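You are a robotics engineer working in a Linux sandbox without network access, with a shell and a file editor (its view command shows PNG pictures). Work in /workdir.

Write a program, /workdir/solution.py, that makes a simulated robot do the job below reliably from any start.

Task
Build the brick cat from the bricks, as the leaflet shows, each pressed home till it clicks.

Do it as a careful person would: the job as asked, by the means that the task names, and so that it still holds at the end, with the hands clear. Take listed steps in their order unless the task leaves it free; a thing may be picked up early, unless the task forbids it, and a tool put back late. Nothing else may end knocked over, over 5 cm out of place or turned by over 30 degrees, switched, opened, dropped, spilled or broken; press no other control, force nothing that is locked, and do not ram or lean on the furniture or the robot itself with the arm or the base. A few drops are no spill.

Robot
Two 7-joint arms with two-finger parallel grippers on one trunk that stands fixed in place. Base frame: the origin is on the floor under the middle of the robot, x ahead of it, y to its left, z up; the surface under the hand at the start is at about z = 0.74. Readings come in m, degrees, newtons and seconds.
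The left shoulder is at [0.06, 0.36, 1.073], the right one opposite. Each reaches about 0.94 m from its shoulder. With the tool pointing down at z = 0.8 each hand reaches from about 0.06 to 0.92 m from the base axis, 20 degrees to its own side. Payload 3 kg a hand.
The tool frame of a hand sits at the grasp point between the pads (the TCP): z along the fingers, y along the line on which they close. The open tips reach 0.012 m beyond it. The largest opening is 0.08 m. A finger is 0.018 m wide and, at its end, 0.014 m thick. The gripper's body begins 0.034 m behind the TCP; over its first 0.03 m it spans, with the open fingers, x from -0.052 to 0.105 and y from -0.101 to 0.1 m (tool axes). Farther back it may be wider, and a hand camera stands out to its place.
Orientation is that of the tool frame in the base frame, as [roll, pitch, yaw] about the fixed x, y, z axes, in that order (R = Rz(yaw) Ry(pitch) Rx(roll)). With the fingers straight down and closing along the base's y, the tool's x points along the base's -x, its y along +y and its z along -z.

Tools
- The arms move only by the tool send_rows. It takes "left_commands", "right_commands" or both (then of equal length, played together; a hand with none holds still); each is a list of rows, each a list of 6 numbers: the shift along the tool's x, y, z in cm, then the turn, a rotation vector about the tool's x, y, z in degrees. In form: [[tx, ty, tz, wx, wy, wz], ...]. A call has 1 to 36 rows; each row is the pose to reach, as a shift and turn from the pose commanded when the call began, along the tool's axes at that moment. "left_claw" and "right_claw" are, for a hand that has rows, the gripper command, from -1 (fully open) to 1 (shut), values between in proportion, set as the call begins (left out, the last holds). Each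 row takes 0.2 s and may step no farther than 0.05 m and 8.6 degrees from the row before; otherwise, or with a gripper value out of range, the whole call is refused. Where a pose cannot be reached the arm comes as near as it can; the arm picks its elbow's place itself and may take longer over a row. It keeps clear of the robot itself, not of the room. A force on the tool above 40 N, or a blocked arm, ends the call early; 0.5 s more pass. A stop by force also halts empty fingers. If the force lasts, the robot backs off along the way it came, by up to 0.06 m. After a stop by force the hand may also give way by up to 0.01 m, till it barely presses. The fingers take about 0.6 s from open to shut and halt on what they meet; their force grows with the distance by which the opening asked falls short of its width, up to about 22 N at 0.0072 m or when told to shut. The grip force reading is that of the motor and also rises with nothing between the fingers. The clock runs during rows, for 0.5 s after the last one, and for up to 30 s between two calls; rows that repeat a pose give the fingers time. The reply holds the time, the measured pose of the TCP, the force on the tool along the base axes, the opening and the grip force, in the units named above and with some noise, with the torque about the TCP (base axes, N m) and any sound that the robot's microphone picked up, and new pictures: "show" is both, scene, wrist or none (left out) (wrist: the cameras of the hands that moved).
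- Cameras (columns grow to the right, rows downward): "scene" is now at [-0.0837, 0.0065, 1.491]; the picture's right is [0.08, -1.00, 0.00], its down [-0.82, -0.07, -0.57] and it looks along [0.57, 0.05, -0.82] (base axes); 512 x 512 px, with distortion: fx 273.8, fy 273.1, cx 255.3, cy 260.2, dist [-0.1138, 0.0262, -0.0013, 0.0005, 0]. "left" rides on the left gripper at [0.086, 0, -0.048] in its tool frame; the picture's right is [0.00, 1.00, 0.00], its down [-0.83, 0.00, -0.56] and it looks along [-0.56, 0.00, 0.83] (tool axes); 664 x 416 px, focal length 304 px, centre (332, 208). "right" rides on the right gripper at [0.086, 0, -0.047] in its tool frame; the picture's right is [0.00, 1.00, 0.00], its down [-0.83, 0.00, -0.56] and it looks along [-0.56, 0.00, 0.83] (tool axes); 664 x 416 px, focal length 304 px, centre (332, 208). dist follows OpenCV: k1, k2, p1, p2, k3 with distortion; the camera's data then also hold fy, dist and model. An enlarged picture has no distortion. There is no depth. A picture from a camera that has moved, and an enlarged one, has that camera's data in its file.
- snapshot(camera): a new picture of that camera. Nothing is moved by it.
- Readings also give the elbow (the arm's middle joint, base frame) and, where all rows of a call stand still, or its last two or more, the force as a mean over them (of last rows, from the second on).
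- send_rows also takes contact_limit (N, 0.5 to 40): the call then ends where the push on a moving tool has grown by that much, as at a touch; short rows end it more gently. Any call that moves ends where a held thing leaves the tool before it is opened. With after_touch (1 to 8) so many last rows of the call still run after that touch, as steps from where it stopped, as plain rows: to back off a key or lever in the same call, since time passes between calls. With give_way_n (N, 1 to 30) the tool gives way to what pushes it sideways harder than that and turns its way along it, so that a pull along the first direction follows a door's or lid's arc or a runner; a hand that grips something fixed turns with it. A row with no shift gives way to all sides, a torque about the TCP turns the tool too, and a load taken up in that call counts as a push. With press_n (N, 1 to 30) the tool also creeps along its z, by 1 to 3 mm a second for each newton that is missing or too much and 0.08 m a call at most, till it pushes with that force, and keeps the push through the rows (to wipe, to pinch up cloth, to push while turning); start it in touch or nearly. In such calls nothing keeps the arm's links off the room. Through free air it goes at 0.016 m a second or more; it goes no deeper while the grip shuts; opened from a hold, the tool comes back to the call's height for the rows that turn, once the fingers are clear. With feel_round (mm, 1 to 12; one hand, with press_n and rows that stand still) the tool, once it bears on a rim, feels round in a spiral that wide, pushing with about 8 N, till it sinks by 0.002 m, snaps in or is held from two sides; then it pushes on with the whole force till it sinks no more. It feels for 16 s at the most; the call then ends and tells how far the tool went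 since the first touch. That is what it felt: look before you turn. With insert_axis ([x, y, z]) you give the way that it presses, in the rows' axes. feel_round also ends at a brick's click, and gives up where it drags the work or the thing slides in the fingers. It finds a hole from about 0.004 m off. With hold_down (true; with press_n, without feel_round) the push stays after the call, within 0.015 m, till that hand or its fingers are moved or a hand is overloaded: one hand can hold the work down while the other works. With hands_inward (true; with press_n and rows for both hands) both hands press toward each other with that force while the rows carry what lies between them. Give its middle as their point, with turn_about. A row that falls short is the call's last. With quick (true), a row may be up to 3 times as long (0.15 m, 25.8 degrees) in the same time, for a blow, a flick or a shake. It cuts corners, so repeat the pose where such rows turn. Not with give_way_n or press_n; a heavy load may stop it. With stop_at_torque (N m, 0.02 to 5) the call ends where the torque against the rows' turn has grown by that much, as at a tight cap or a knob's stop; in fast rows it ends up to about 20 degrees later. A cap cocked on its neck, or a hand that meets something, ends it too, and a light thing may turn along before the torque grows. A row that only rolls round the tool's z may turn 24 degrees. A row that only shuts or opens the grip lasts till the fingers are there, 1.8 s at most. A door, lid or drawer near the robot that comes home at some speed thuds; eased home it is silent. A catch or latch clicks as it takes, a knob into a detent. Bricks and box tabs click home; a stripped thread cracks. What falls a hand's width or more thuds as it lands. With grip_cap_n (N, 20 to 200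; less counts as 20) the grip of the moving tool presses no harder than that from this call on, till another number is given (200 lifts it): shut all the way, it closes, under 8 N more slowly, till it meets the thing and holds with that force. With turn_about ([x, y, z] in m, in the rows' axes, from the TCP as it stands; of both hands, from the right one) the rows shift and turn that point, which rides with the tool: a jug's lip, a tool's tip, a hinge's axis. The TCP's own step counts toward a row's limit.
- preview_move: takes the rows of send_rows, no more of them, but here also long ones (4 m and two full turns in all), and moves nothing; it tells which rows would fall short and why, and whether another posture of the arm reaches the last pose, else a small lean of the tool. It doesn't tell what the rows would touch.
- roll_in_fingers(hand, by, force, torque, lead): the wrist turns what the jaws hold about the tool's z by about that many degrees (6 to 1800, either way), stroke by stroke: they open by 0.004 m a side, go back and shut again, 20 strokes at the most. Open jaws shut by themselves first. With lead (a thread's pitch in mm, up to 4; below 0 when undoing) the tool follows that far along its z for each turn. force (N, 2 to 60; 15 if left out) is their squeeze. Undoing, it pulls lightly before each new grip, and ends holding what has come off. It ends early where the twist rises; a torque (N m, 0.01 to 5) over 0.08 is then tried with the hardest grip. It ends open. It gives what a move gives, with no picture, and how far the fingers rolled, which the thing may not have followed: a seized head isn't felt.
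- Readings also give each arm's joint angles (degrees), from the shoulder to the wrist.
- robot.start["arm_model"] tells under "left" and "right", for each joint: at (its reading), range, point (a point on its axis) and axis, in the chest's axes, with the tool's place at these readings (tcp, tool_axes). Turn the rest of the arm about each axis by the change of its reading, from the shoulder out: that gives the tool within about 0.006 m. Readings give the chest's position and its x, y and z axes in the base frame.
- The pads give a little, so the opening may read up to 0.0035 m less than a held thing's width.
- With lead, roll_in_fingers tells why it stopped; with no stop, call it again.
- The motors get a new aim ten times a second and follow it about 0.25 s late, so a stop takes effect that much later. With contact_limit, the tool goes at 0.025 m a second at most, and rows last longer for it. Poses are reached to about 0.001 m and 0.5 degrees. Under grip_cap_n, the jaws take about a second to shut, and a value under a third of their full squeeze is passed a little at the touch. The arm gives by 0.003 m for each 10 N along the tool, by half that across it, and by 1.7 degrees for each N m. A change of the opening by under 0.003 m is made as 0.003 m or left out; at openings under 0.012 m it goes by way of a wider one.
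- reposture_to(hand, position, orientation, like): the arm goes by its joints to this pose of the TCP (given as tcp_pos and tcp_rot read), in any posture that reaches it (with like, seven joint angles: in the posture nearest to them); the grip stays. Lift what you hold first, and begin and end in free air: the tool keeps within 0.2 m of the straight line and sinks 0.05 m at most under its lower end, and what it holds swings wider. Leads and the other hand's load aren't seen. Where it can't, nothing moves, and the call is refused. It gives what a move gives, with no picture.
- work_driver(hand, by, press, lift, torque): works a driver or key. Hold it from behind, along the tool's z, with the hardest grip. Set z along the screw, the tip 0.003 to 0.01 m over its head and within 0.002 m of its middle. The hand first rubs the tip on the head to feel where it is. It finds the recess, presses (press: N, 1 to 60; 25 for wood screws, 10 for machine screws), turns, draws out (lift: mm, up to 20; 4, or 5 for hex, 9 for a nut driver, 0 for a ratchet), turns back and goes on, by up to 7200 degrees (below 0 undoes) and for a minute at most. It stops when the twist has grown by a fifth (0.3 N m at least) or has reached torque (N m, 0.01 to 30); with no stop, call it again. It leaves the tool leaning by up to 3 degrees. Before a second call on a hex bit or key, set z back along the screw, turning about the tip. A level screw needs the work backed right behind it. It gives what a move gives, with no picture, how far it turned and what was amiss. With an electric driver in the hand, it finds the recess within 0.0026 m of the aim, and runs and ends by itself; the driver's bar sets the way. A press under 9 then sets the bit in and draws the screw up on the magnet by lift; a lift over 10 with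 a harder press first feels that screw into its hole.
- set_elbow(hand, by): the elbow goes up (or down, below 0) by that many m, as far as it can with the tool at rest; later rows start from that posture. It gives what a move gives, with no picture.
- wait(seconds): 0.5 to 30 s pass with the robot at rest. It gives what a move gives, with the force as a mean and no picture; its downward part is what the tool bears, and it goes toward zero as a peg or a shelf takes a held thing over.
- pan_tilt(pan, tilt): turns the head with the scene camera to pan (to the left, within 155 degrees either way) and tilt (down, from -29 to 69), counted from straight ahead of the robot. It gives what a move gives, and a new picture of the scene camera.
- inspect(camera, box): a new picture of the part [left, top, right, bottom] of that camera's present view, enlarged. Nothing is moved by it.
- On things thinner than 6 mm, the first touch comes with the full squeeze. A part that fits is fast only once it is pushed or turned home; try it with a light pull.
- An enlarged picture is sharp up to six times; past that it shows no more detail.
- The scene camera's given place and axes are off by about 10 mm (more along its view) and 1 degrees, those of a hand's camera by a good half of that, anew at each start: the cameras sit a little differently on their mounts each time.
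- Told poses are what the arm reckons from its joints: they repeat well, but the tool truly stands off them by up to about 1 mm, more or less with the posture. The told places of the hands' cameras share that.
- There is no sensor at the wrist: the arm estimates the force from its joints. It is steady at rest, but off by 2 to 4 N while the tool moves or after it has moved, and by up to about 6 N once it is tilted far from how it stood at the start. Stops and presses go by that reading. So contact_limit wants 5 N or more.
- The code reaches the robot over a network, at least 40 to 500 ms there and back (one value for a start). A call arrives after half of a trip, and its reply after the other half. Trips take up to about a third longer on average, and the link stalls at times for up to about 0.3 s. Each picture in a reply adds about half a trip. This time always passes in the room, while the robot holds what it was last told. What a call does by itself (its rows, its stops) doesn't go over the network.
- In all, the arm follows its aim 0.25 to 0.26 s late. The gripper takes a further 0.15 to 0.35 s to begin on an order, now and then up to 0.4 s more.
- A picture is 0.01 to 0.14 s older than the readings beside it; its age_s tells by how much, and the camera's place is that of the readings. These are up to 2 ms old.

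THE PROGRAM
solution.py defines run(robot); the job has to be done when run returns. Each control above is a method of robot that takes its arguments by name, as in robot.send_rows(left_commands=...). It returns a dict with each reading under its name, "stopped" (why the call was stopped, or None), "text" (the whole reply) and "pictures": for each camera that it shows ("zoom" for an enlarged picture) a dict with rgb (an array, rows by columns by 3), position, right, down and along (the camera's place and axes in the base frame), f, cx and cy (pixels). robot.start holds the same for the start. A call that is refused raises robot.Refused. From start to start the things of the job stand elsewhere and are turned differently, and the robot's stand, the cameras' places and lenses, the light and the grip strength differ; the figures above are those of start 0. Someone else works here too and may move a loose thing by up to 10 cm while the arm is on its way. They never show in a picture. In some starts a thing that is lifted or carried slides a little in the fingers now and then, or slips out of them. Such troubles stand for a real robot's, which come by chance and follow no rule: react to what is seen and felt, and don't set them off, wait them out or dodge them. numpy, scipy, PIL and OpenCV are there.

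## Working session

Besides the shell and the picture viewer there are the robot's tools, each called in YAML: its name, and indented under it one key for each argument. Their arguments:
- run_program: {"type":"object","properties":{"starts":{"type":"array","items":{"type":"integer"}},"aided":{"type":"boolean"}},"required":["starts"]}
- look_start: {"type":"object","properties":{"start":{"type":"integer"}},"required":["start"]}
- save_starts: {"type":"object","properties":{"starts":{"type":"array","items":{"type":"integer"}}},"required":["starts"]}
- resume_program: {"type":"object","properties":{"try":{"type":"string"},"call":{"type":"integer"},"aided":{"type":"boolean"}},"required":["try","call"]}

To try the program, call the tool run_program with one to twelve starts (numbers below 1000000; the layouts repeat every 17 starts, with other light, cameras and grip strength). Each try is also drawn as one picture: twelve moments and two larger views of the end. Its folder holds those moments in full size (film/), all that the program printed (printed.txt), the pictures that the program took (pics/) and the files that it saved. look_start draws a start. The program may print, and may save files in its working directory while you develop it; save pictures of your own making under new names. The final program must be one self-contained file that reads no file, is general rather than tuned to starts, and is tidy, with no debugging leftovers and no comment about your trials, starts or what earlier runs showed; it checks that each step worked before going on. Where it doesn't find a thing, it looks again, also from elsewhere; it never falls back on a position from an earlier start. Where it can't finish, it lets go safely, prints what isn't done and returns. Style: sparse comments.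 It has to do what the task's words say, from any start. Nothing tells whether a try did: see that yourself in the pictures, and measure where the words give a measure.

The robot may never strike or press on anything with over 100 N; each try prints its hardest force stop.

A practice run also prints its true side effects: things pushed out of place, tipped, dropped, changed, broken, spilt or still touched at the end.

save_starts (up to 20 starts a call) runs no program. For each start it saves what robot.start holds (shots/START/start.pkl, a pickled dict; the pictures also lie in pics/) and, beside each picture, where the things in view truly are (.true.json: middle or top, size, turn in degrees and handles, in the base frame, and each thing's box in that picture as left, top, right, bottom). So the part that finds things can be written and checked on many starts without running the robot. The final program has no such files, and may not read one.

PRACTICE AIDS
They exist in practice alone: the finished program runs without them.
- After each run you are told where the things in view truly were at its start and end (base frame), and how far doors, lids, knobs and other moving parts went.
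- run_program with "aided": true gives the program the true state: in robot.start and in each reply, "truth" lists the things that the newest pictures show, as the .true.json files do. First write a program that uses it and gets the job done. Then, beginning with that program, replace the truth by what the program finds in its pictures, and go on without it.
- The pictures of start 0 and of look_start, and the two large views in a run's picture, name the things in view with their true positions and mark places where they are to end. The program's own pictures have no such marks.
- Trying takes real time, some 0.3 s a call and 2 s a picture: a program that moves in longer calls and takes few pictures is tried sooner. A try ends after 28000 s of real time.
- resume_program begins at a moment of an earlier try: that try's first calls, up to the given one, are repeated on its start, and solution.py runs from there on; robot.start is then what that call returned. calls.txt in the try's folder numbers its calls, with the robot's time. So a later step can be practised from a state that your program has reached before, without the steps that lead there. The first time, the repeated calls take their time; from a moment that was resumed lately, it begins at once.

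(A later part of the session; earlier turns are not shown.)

```bash
cd /workdir; ls -la; wc -l src/*.py exp/*.py *.py
```

```text
total 84
drwxr-xr-x  8 agent agent 4096 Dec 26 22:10 .
drwxr-xr-x 22 root  root  4096 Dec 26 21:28 ..
-rw-r--r--  1 agent agent 1304 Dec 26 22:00 colstat.py
-rw-r--r--  1 agent agent 1573 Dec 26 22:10 dev.py
drwxr-xr-x  2 agent agent 4096 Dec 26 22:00 exp
-rw-r--r--  1 agent agent 2837 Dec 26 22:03 lib.py
-rw-r--r--  1 agent agent 1095 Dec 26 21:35 mosaic.py
drwxr-xr-x  2 agent agent 4096 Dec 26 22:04 pics
drwxr-xr-x 18 agent agent 4096 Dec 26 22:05 runs
-rw-r--r--  1 agent agent  764 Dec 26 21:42 sheet.py
drwxr-xr-x 39 agent agent 4096 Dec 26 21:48 shots
-rw-r--r--  1 agent agent 4907 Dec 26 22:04 solution.py
drwxr-xr-x  2 agent agent 4096 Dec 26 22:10 src
drwxr-xr-x  3 agent agent 4096 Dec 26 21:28 start0
-rw-r--r--  1 agent agent  692 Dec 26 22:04 t1.py
-rw-r--r--  1 agent agent 1858 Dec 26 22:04 t2.py
-rw-r--r--  1 agent agent 1886 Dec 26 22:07 t3.py
-rw-r--r--  1 agent agent 2089 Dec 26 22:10 t4.py
-rw-r--r--  1 agent agent  784 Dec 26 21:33 tab.py
   68 src/a_head.py
  140 src/b_parts.py
  158 src/c_view.py
  180 src/d_find.py
   60 exp/aided.py
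   53 exp/base.py
   29 exp/collect.py
   22 colstat.py
   20 dev.py
   93 lib.py
   18 mosaic.py
   11 sheet.py
   82 solution.py
   12 t1.py
   28 t2.py
   34 t3.py
   32 t4.py
    9 tab.py
 1049 total
```

```bash
cd /workdir; cat src/a_head.py src/b_parts.py
```

```text
"""Builds the brick cat of the leaflet with two arms and their hand cameras."""
import functools
import itertools
from dataclasses import dataclass, field

import cv2
import numpy as np
from scipy.spatial import ConvexHull
from scipy.spatial.transform import Rotation

MM = 1e-3
UP = np.array([0.0, 0.0, 1.0])
SIDE = {"left": 1, "right": -1}


# ---------------------------------------------------------------- frames

def rotation(vector):
    """Rotation matrix of a rotation vector in degrees."""
    return cv2.Rodrigues(np.radians(np.asarray(vector, float)))[0]


def turn_of(matrix):
    return Rotation.from_matrix(matrix[:3, :3]).as_rotvec(degrees=True)


def frame(place=(0, 0, 0), axes=np.eye(3)):
    out = np.eye(4)
    out[:3, :3], out[:3, 3] = axes, place
    return out


def flat(x, y, z, yaw=0.0):
    return frame((x, y, z), rotation((0, 0, yaw)))


def nudge(step):
    """Frame of a shift in mm and a turn in degrees."""
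    return frame(np.asarray(step[:3]) * MM, rotation(step[3:]))


def inverse(pose):
    return frame(-pose[:3, :3].T @ pose[:3, 3], pose[:3, :3].T)


def apply(pose, points):
    return np.asarray(points) @ pose[:3, :3].T + pose[:3, 3]


def shifted(pose, by):
    return frame(pose[:3, 3] + by, pose[:3, :3])


def yaw_of(pose):
    return float(np.degrees(np.arctan2(pose[1, 0], pose[0, 0])))


def wrap(angle, period=360.0):
    return (angle + period / 2) % period - period / 2


def norm(vector):
    return float(np.linalg.norm(vector))


def tool_axes(heading, lean=0.0):
    """Fingers down, the camera looking toward the heading; a lean swings the tips that way."""
    return rotation((0, 0, heading)) @ rotation((0, -lean, 0)) @ np.diag([-1.0, 1.0, -1.0])


# ---------------------------------------------------------------- parts and leaflet

PITCH, BRICK, PLATE = 16 * MM, 19.2 * MM, 6.4 * MM
PLAY = 0.2 * MM
STUD_HEIGHT, STUD_RADIUS, STUD_BORE = 4.2 * MM, 4.6 * MM, 2.95 * MM
SLOPE_LIP = 3.4 * MM


class Solid:
    """A convex body, given by its corners."""

    def __init__(self, corners):
        self.corners = np.array(corners, float)
        planes = ConvexHull(self.corners).equations
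        self.planes = planes[np.unique(planes.round(5) + 0.0, axis=0, return_index=True)[1]]

    def distance(self, points):
        """At most the distance of each point from the body; below zero inside it."""
        return (points @ self.planes[:, :3].T + self.planes[:, 3]).max(axis=-1)

    def hides(self, points, eye, margin=-0.2 * MM):
        height = points @ self.planes[:, :3].T + self.planes[:, 3] - margin
        rate = (eye - points) @ self.planes[:, :3].T
        crossing = -height / np.where(np.abs(rate) < 1e-12, 1e-12, rate)
        enter = np.where(rate < -1e-12, crossing, 0).max(axis=1)
        leave = np.where(rate >= -1e-12, crossing, 1).min(axis=1)
        return enter < leave

    def edges(self):
        on = np.abs(self.corners @ self.planes[:, :3].T + self.planes[:, 3]) < 1e-6
        return [(self.corners[i], self.corners[j])
                for i, j in itertools.combinations(range(len(on)), 2) if (on[i] & on[j]).sum() >= 2]


def box(xs, ys, zs):
    return Solid(list(itertools.product(xs, ys, zs)))


def along_edges(edges, spacing):
    """Points on straight edges, with the edges' directions."""
    points, ways = [], []
    for a, b in edges:
        count = max(2, round(norm(b - a) / spacing))
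        points.append(a + np.outer((np.arange(count) + 0.5) / count, b - a))
        ways.append(np.tile((b - a) / norm(b - a), (count, 1)))
    return np.vstack(points), np.vstack(ways)


class Shape:
    """A kind of part. Its frame lies in the middle of its underside, x along its length."""

    def __init__(self, name, colour, length, width, height, studs=True, sloped=False):
        self.name, self.colour, self.height, self.sloped = name, colour, height, sloped
        self.size = np.array([length * PITCH - 2 * PLAY, width * PITCH - 2 * PLAY, height])
        self.period = 360 if sloped else 90 if length == width else 180
        x, y = self.size[:2] / 2
        top = [(-x, height), (0, height), (x, SLOPE_LIP)] if sloped else [(-x, height), (x, height)]
        self.solid = Solid([(a, b, c) for a, c in top + [(-x, 0), (x, 0)] for b in (-y, y)])
        cells = itertools.product(np.arange(1 if sloped else length) - (length - 1) / 2,
                                  np.arange(width) - (width - 1) / 2)
        self.studs = PITCH * np.array(list(cells) if studs else []).reshape(-1, 2)
        self.top = height + STUD_HEIGHT * studs
        self.hull = Solid(np.vstack([self.solid.corners] + [
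            box(a + STUD_RADIUS * np.array([-1, 1]), b + STUD_RADIUS * np.array([-1, 1]), [height, self.top]).corners
            for a, b in self.studs]))
        self.points, self.ways = self._outline()
        self.inner = np.array(list(itertools.product(*(np.arange(-a + 4 * MM, a, 7.8 * MM) for a in (x, y)), [3 * MM])))

    def _outline(self):
        points, ways = map(lambda a: [a], along_edges(self.solid.edges(), 1.6 * MM))
        for radius, count in ((STUD_RADIUS, 16), (STUD_BORE, 14)):
            angle = (np.arange(count) + 0.5) * 2 * np.pi / count
            out = np.c_[np.cos(angle), np.sin(angle), np.zeros(count)]
            for stud in self.studs:
                points.append(np.r_[stud, self.top] + radius * out)
                ways.append(np.cross(UP, out))
        return np.vstack(points), np.vstack(ways)

    def hides(self, points, eye):
        hidden = self.solid.hides(points, eye)
        if len(self.studs):
            ray = eye - points
            rise = np.where(np.abs(ray[:, 2]) < 1e-9, 1e-9, ray[:, 2])
            ends = (np.array([[self.height], [self.top - 0.1 * MM]]) - points[:, 2]) / rise
            first, last = np.clip(np.sort(ends, axis=0), 0, 1)[:, :, None]
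            offset = self.studs - points[:, None, :2]
            level = ray[:, None, :2]
            nearest = np.clip((offset * level).sum(2) / ((level ** 2).sum(2) + 1e-12), first, last)
            miss = np.linalg.norm(offset - nearest[:, :, None] * level, axis=2)
            hidden |= ((miss < STUD_RADIUS + 0.3 * MM) & (last > first)).any(axis=1)
        return hidden


BASE = Shape("green base plate", "green", 8, 4, PLATE)
WHITE_2X2 = Shape("white 2x2 brick", "white", 2, 2, BRICK)
WHITE_1X2 = Shape("white 1x2 brick", "white", 2, 1, BRICK)
ORANGE_2X6 = Shape("orange 2x6 brick", "orange", 6, 2, BRICK)
ORANGE_2X4 = Shape("orange 2x4 brick", "orange", 4, 2, BRICK)
ORANGE_2X3 = Shape("orange 2x3 brick", "orange", 3, 2, BRICK)
RED_PLATE = Shape("red 2x2 plate", "red", 2, 2, PLATE)
BROWN_1X2 = Shape("brown 1x2 brick", "brown", 2, 1, BRICK)
BROWN_SLOPE = Shape("brown sloped brick", "brown", 2, 1, BRICK, sloped=True)
PINK_TILE = Shape("pink tile", "pink", 2, 1, PLATE, studs=False)

LEAFLET_WIDTH, LEAFLET_DEPTH, LEAFLET_HEIGHT = 0.42, 0.193, 0.265


class Leaflet:
    """The folded card. Its printed face leans back from y = 0 and shows a grid of pictures."""

    def __init__(self):
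        half, ridge = LEAFLET_WIDTH / 2, np.array([0, LEAFLET_DEPTH / 2, LEAFLET_HEIGHT])
        self.hull = Solid([(x, y, z) for x in (-half, half) for _, y, z in (0 * ridge, ridge, (0, LEAFLET_DEPTH, 0))])
        self.hides = self.hull.hides

        def at(across, up):
            return np.array([across * half, 0, 0]) + up * ridge
        lines = [(at(a, 0), at(a, 1)) for a in (-1, 1)] + [(at(-1, u), at(1, u)) for u in (0, 1)]
        lines += [(at(a, 0.03), at(a, 0.89)) for a in (-0.48, 0, 0.48)]
        lines += [(at(-0.96, u), at(0.96, u)) for u in (0.317, 0.61, 0.895)]
        self.points, self.ways = along_edges(lines, 6 * MM)


LEAFLET = Leaflet()

TIP = 12 * MM


def finger_solids(opening, grow=0.0):
    """Pads and shanks of both fingers in the tool frame, grown on all but their gripping side."""
    solids = []
    for side in (-1, 1):
        def level(z, half, inner, outer):
            return [(x * (half * MM + grow), side * (opening / 2 + y), z)
                    for x in (-1, 1) for y in (inner * MM, outer * MM + grow)]
        solids.append(Solid(level(TIP + grow, 9, 0, 14) + level(-7 * MM, 9, 0, 17)))
        solids.append(Solid(level(-6 * MM, 9.5, 4, 18) + level(-34 * MM, 11, 6, 30)))
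    return solids
```

```bash
cd /workdir; cat src/c_view.py src/d_find.py
```

```text
# ---------------------------------------------------------------- pictures and model fitting

def told_camera(picture):
    axes = np.c_[picture["right"], picture["down"], picture["along"]]
    return frame(picture["position"], Rotation.from_matrix(axes).as_matrix())


class View:
    """One picture of a hand's camera, with the pose of that hand and the fingers that stand in view."""

    def __init__(self, picture, tool, mount, opening):
        self.tool, self.camera = tool, tool @ mount
        self.fingers = [(solid, tool) for solid in finger_solids(opening, 1.5 * MM)]
        self.focal, self.centre = picture["f"], np.array([picture["cx"], picture["cy"]]) - 0.5
        self.rgb = np.asarray(picture["rgb"], np.float32)
        self.size = np.array(self.rgb.shape[1::-1])
        self.smooth = cv2.GaussianBlur(self.rgb, (0, 0), 0.7)
        self._edge_maps = {}

    def colours(self):
        return colour_masks(self)

    def pixels(self, local):
        """Pixels of points given in the camera's own frame."""
        return local[..., :2] / np.maximum(local[..., 2:], 5 * MM) * self.focal + self.centre

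    def project(self, points):
        return self.pixels(apply(inverse(self.camera), points))

    def inside(self, pixels, border=3):
        return ((pixels >= border) & (pixels < self.size - border)).all(axis=-1)

    def on_level(self, pixels, z):
        rays = np.c_[(np.atleast_2d(pixels) - self.centre) / self.focal, np.ones(len(np.atleast_2d(pixels)))]
        rays = rays @ self.camera[:3, :3].T
        return self.camera[:3, 3] + rays * (z - self.camera[2, 3]) / np.minimum(rays[:, 2:], -1e-3)

    def normals(self, local, ways):
        run = self.pixels(local + 0.1 * MM * ways) - self.pixels(local)
        run /= np.linalg.norm(run, axis=-1, keepdims=True) + 1e-12
        return np.stack([-run[..., 1], run[..., 0]], axis=-1)

    def edge_map(self, spread):
        """Edge strength, levelled against the local contrast, with twice the edge's angle as its phase."""
        spread = round(2 ** (round(2 * np.log2(max(spread, 0.5))) / 2), 2)
        if spread not in self._edge_maps:
            image = cv2.GaussianBlur(self.smooth, (0, 0), max(0.3, 0.3 * spread))
            gx, gy = (cv2.Scharr(image, cv2.CV_32F, *order) / 32 for order in ((1, 0), (0, 1)))
            power = (gx * gx + gy * gy).sum(axis=2)
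            level = 0.5 * power + cv2.GaussianBlur(power, (0, 0), 2 + spread) + 2.5 * np.median(power) + 0.5
            parts = np.dstack([(gx * gx - gy * gy).sum(axis=2) / level, 2 * (gx * gy).sum(axis=2) / level])
            parts = cv2.GaussianBlur(parts, (0, 0), 0.6 * spread)
            parts[[0, -1]] = parts[:, [0, -1]] = 0
            self._edge_maps[spread] = parts[..., 0] + 1j * parts[..., 1]
        return self._edge_maps[spread]

    def support(self, local, normals, spread):
        """How well the picture's edges bear out each model point, from about -1 to 1."""
        at = np.clip(np.rint(self.pixels(local)), 0, self.size - 1).astype(int)
        phase = (normals[..., 0] - 1j * normals[..., 1]) ** 2
        return (self.edge_map(spread)[at[..., 1], at[..., 0]] * phase).real

    def find_edges(self, pixels, normals, reach):
        """The offset along each normal to the likeliest edge, and how distinct that edge is."""
        steps = np.arange(-np.ceil(2.5 * reach) - 2, np.ceil(2.5 * reach) + 2.1, 0.5, dtype=np.float32)
        profile = 0
        for aside in (-1.2, 0, 1.2):
            at = (pixels + aside * normals[:, ::-1] * (1, -1))[:, None] + steps[:, None] * normals[:, None]
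            profile = profile + cv2.remap(self.smooth, at.astype(np.float32), None, cv2.INTER_LINEAR,
                                          borderMode=cv2.BORDER_REPLICATE) / 3
        slope = np.linalg.norm(profile[:, 2:] - profile[:, :-2], axis=2)
        mid, before, after, steps = slope[:, 1:-1], slope[:, :-2], slope[:, 2:], steps[2:-2]
        strength = mid / (mid + 0.5 * mid.max(axis=1, keepdims=True) + 4)
        merit = strength * np.exp(-0.5 * (steps / reach) ** 2) * ((mid >= before) & (mid > after))
        best = (np.arange(len(mid)), merit.argmax(axis=1))
        bend = np.minimum(before[best] - 2 * mid[best] + after[best], -1e-6)
        offset = steps[best[1]] + 0.5 * np.clip(0.5 * (before[best] - after[best]) / bend, -0.5, 0.5)
        return offset, (merit[best] > 0) * mid[best] ** 2 / (mid[best] ** 2 + 36)


class Sighting:
    """The edges of a body that one picture should show. Bodies are lists of (shape, pose)."""

    def __init__(self, view, body, pose, blockers=()):
        self.view = view
        points = np.vstack([apply(at, shape.points) for shape, at in body])
        ways = np.vstack([shape.ways @ at[:3, :3].T for shape, at in body])
        world, eye = apply(pose, points), view.camera[:3, 3]
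        seen = view.inside(view.project(world))
        for shape, at in [(shape, pose @ at) for shape, at in body] + list(blockers) + view.fingers:
            back = inverse(at)
            seen[seen] = ~shape.hides(apply(back, world[seen]), apply(back, eye))
        self.points, self.ways = points[seen], ways[seen]
        self.scale = view.focal * MM / max(norm(world[seen].mean(axis=0) - eye), 0.02) if seen.any() else 1.0

    def scores(self, poses, spread, most=None):
        """Mean edge support for each of many poses of the body in the base frame; spread in mm."""
        if not len(self.points):
            return np.zeros(len(poses))
        pick = np.linspace(0, len(self.points) - 1, min(most or len(self.points), len(self.points))).astype(int)
        points, ways = self.points[pick].astype(np.float32), self.ways[pick].astype(np.float32)
        poses = (inverse(self.view.camera) @ np.asarray(poses)).astype(np.float32)
        out = []
        for chunk in np.array_split(poses, len(poses) // 500 + 1):
            axes = chunk[:, :3, :3].transpose(0, 2, 1)
            local = points @ axes + chunk[:, None, :3, 3]
            normals = self.view.normals(local, ways @ axes)
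            out.append(self.view.support(local, normals, spread * self.scale).mean(axis=1))
        return np.concatenate(out)

    def score(self, pose):
        return float(self.scores([pose], 0.25)[0])


def fit(sightings, placer, sigmas, reaches=(0.9, 0.6, 0.4, 0.3, 0.2, 0.2)):
    """Moves models onto the pictures' edges.

    placer(x) gives each sighting's body in its camera's frame, sigmas how far each x may stray
    from zero, and reaches how far (mm) each round searches. Returns x and its standard errors.
    """
    sigmas = np.asarray(sigmas, float)
    x, normal = np.zeros(len(sigmas)), np.diag(sigmas ** -2.0)
    for reach in reaches:
        poses = placer(x)
        varied = [placer(x + 0.01 * unit) for unit in np.eye(len(x))]
        normal, pull = np.diag(sigmas ** -2.0), -x / sigmas ** 2
        for i, sight in enumerate(sightings):
            if len(sight.points) < 5:
                continue
            view, local = sight.view, apply(poses[i], sight.points)
            pixels, normals = view.pixels(local), view.normals(local, sight.ways @ poses[i][:3, :3].T)
            within = max(reach * sight.scale, 0.8)
            offset, weight = view.find_edges(pixels, normals, within)
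            weight = weight * view.inside(pixels) / (1 + (offset / within) ** 2) ** 2
            weight /= 1.0 + (0.3 * sight.scale) ** 2
            rates = np.stack([((view.pixels(apply(other[i], sight.points)) - pixels) * normals).sum(axis=1)
                              for other in varied], axis=1) / 0.01
            normal += rates.T @ (rates * weight[:, None])
            pull += rates.T @ (offset * weight)
        x += np.linalg.solve(normal, pull)
    return x, np.sqrt(np.diag(np.linalg.inv(normal)))


def spread_of(*ranges):
    """All combinations of the values from -limit to limit, for each (limit, step)."""
    axes = [np.arange(-round(limit / step), round(limit / step) + 1) * step for limit, step in ranges]
    return np.stack(np.meshgrid(*axes, indexing="ij"), axis=-1).reshape(-1, len(axes))


def slid(pose, moves):
    """The pose slid by each row of (x mm, y mm, z mm, yaw) along the base axes."""
    out = np.tile(pose, (len(moves), 1, 1))
    out[:, :3, :3] = Rotation.from_euler("z", moves[:, 3:], degrees=True).as_matrix() @ pose[:3, :3]
    out[:, :3, 3] += moves[:, :3] * MM
    return out


# ---------------------------------------------------------------- finding things

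@dataclass(eq=False)
class Piece:
    shape: Shape
    pose: np.ndarray
    score: float = 0.0
    weight: float = 0.0

    @property
    def place(self):
        return self.pose[:3, 3]

    def overlaps(self, other, by=2 * MM):
        return any(a.shape.hull.distance(apply(inverse(a.pose) @ b.pose, b.shape.inner)).min() < -by
                   for a, b in ((self, other), (other, self)))


def colour_masks(view):
    red, green, blue = cv2.GaussianBlur(view.rgb, (0, 0), 1.2).transpose(2, 0, 1)
    total = red + green + blue + 18
    warmth, tint = (red - blue) / total, (green - (red + blue) / 2) / total
    masks = {"green": tint > 0.11,
             "red": (warmth > 0.17) & (-tint > 0.32 * warmth),
             "orange": (warmth > 0.15) & (-tint <= 0.32 * warmth) & (tint < 0.08),
             "pink": (tint < -0.012) & (warmth <= 0.22) & (-tint > 0.45 * warmth) & (warmth > -0.03) & (total > 150)}
    masks["white"] = ~np.any(list(masks.values()), axis=0) & (warmth > -0.045)
    masks["brown"] = masks["orange"] | (masks["white"] & (total < 120))
    return masks


def silhouette(view, shape, pose, grow=0):
    mask = np.zeros(view.rgb.shape[:2], np.uint8)
    outline = cv2.convexHull(np.clip(view.project(apply(pose, shape.hull.corners)), -3000, 3000).astype(np.int32))
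    cv2.fillConvexPoly(mask, outline, 1)
    if grow:
        cv2.polylines(mask, [outline], True, 1, 2 * int(grow) + 1)
    return mask > 0


def has_colour(view, shape, pose):
    inside = silhouette(view, shape, pose)
    if inside.sum() < 30:
        return False
    share = view.colours[shape.colour][inside].mean()
    if shape.colour in ("white", "brown"):
        around = silhouette(view, shape, pose, 0.6 * np.sqrt(inside.sum())) & ~inside
        light = view.rgb.mean(axis=2)
        pale = np.percentile(light[inside], 70) > 0.72 * np.median(light[around])
        plain = view.colours["orange"][inside].mean() < 0.45
        return share > 0.25 and (pale and plain) == (shape.colour == "white")
    return share > 0.25


def settle(view, body, pose, blockers=(), stages=((3, 1, 6, 2),)):
    """Finds a body that lies on the table near the pose. Stages are (mm, step, degrees, step)."""
    for far, step, turn, turn_step in stages:
        poses = slid(pose, spread_of((far, step), (far, step), (0, 1), (turn, turn_step)))
        pose = poses[Sighting(view, body, pose, blockers).scores(poses, 0.7 * step, 160).argmax()]
    sight, back = Sighting(view, body, pose, blockers), inverse(view.camera)
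    x, _ = fit([sight], lambda x: [back @ slid(pose, x[None])[0]], (3, 3, 0.5, 5), (0.8, 0.5, 0.3, 0.3))
    pose = slid(pose, x[None])[0]
    return pose, sight.score(pose), len(sight.points)


def stud_map(view, z, region, step):
    """How much each point of a level grid looks like the top of a stud."""
    xs, ys = (np.arange(low, high, step) for low, high in region)
    grid = np.stack([*np.meshgrid(xs, ys, indexing="ij"), np.full((len(xs), len(ys)), z)], axis=-1)
    pixels, back = view.project(grid), inverse(view.camera)
    at = np.clip(pixels, 0, view.size - 1).astype(int)
    spread = 0.35 * step * view.focal / max(view.camera[2, 3] - z, 0.05) / 1.2
    busy = cv2.blur(np.abs(view.edge_map(spread)), (7, 7))
    worth = view.inside(pixels) & (busy[at[..., 1], at[..., 0]] > 0.12)
    ring = BROWN_SLOPE.points[:, 2] > BRICK + MM
    points = (BROWN_SLOPE.points[ring] - (*BROWN_SLOPE.studs[0], BROWN_SLOPE.top))
    local = apply(back, grid[worth][:, None] + points).astype(np.float32)
    normals = view.normals(local, (BROWN_SLOPE.ways[ring] @ back[:3, :3].T).astype(np.float32))
    out = np.zeros(grid.shape[:2], np.float32)
    out[worth] = view.support(local, normals, spread).mean(axis=1)
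    return out


def peaks(image, size, least, most):
    tops = np.argwhere((image >= cv2.dilate(image, np.ones((size, size)))) & (image > least))
    return tops[np.argsort(-image[tuple(tops.T)])[:most]]


def stud_guesses(view, shapes, table, region, step=1.25 * MM):
    """Poses at which a shape's pattern of studs fits the picture."""
    maps = {top: cv2.dilate(stud_map(view, table + top, region, step), np.ones((2, 2)))
            for top in {shape.top for shape in shapes}}
    corner = np.array([region[0][0], region[1][0]])
    for shape in shapes:
        studs = maps[shape.top]
        spots = np.argwhere(studs > 0.12)
        if not len(spots):
            continue
        padded = np.pad(studs, 110)
        yaws = np.arange(0, min(shape.period, 180), min(12, 0.12 / norm(shape.size[:2] / 2)))
        best, best_yaw = np.zeros_like(studs), np.zeros_like(studs)
        for yaw in yaws if len(shape.studs) > 1 else [0]:
            offsets = shape.studs - shape.studs.mean(axis=0)
            offsets = np.rint(offsets @ rotation((0, 0, yaw))[:2, :2].T / step).astype(int)
            total = sum(padded[110 + i:110 + i + studs.shape[0], 110 + j:110 + j + studs.shape[1]] for i, j in offsets)
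            best_yaw[total > best], best = yaw, np.maximum(best, total)
        colour = cv2.blur(view.colours[shape.colour].astype(np.float32), (15, 15))
        tops = peaks(best / len(shape.studs), 9, 0.15, 400)
        places = np.c_[corner + (tops - 0.5) * step, np.full(len(tops), table + shape.height)]
        at = np.clip(view.project(places), 0, view.size - 1).astype(int)
        for top, place in itertools.compress(zip(tops, places), colour[at[:, 1], at[:, 0]] > 0.03):
            turns = np.arange(0, 360, 6) if shape.sloped else [best_yaw[tuple(top)]]
            yield shape, [flat(*place[:2], table, yaw) @ flat(*-shape.studs.mean(axis=0), 0) for yaw in turns]


def colour_patches(view, colour, z, covered):
    """The middles, at height z, of the patches of a colour that nothing known accounts for."""
    mask = cv2.morphologyEx((view.colours[colour] & ~covered).astype(np.uint8), cv2.MORPH_OPEN, np.ones((3, 3)))
    _, _, stats, centres = cv2.connectedComponentsWithStats(cv2.morphologyEx(mask, cv2.MORPH_CLOSE, np.ones((5, 5))))
    for stat, centre in zip(stats[1:], centres[1:]):
        place = view.on_level(centre, z)[0]
        area = stat[cv2.CC_STAT_AREA] * (norm(place - view.camera[:3, 3]) / view.focal / MM) ** 2
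        if 100 < area < 9000:
            yield place


def find_pieces(view, shapes, table, region, known=()):
    """All parts of these shapes that stand upright on the table. Known things are (shape, pose)."""
    def is_free(place):
        inside = all(low < value < high for value, (low, high) in zip(place, region))
        points = np.array([[place[0], place[1], table + 5 * MM], [place[0], place[1], table + 15 * MM]])
        return inside and not any(shape.hides(apply(inverse(at), points), apply(inverse(at), view.camera[:3, 3])).all()
                                  for shape, at in list(known) + view.fingers)

    rough = []
    for shape, poses in stud_guesses(view, [shape for shape in shapes if len(shape.studs)], table, region):
        if is_free(poses[0][:3, 3]):
            sights = [Sighting(view, [(shape, np.eye(4))], pose, known) for pose in poses[::10]]
            scores = np.concatenate([sight.scores(poses[10 * i:10 * i + 10], 0.8) for i, sight in enumerate(sights)])
            if scores.max() > 0.15:
                rough.append(Piece(shape, poses[scores.argmax()], scores.max()))
    rough.sort(key=lambda piece: -piece.score)
    guesses = [(piece.shape, piece.pose, ((2, 1, 6, 3),)) for shape in shapes
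               for piece in [piece for piece in rough if piece.shape is shape][:12]]
    if PINK_TILE in shapes:
        guesses += [(PINK_TILE, flat(*place[:2], table, yaw), ((8, 2, 30, 6), (2, 1, 6, 3))) for yaw in (0, 60, 120)
                    for place in colour_patches(view, "pink", table + PLATE, np.zeros(view.rgb.shape[:2], bool))
                    if is_free(place)]
    found = []
    for shape, pose, stages in guesses:
        pose, score, count = settle(view, [(shape, np.eye(4))], pose, known, stages)
        if score > 0.3 and count > 0.4 * len(shape.points) and has_colour(view, shape, pose):
            found.append(Piece(shape, pose, score, (score - 0.25) * count))
    return sift(found)


def sift(pieces):
    """Of pieces that take up the same room, keeps the one with the most evidence."""
    kept = []
    for piece in sorted(pieces, key=lambda piece: -piece.weight):
        if not any(piece.overlaps(other) for other in kept):
            kept.append(piece)
    return kept


def find_leaflet(views, table):
    """The pose of the leaflet, which faces the robot from behind the bricks, and how well it fits."""
    pose, body = flat(0.94, 0, table, -90), [(LEAFLET, np.eye(4))]
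    for far, wide, step, turn, turn_step in ((180, 280, 10, 36, 3), (12, 12, 3, 3, 1), (3, 3, 1, 1, 0.5)):
        poses = slid(pose, spread_of((far, step), (wide, step), (0, 1), (turn, turn_step)))
        scores = 0
        for view in views:
            sight = Sighting(view, body, pose)
            sight.points, sight.ways = LEAFLET.points, LEAFLET.ways
            sight.scale = view.focal * MM / norm(pose[:3, 3] - view.camera[:3, 3])
            scores = scores + sight.scores(poses, 0.6 * step, 130 if step > 5 else None) / len(views)
        pose = poses[scores.argmax()]
    return pose, float(scores.max())
```

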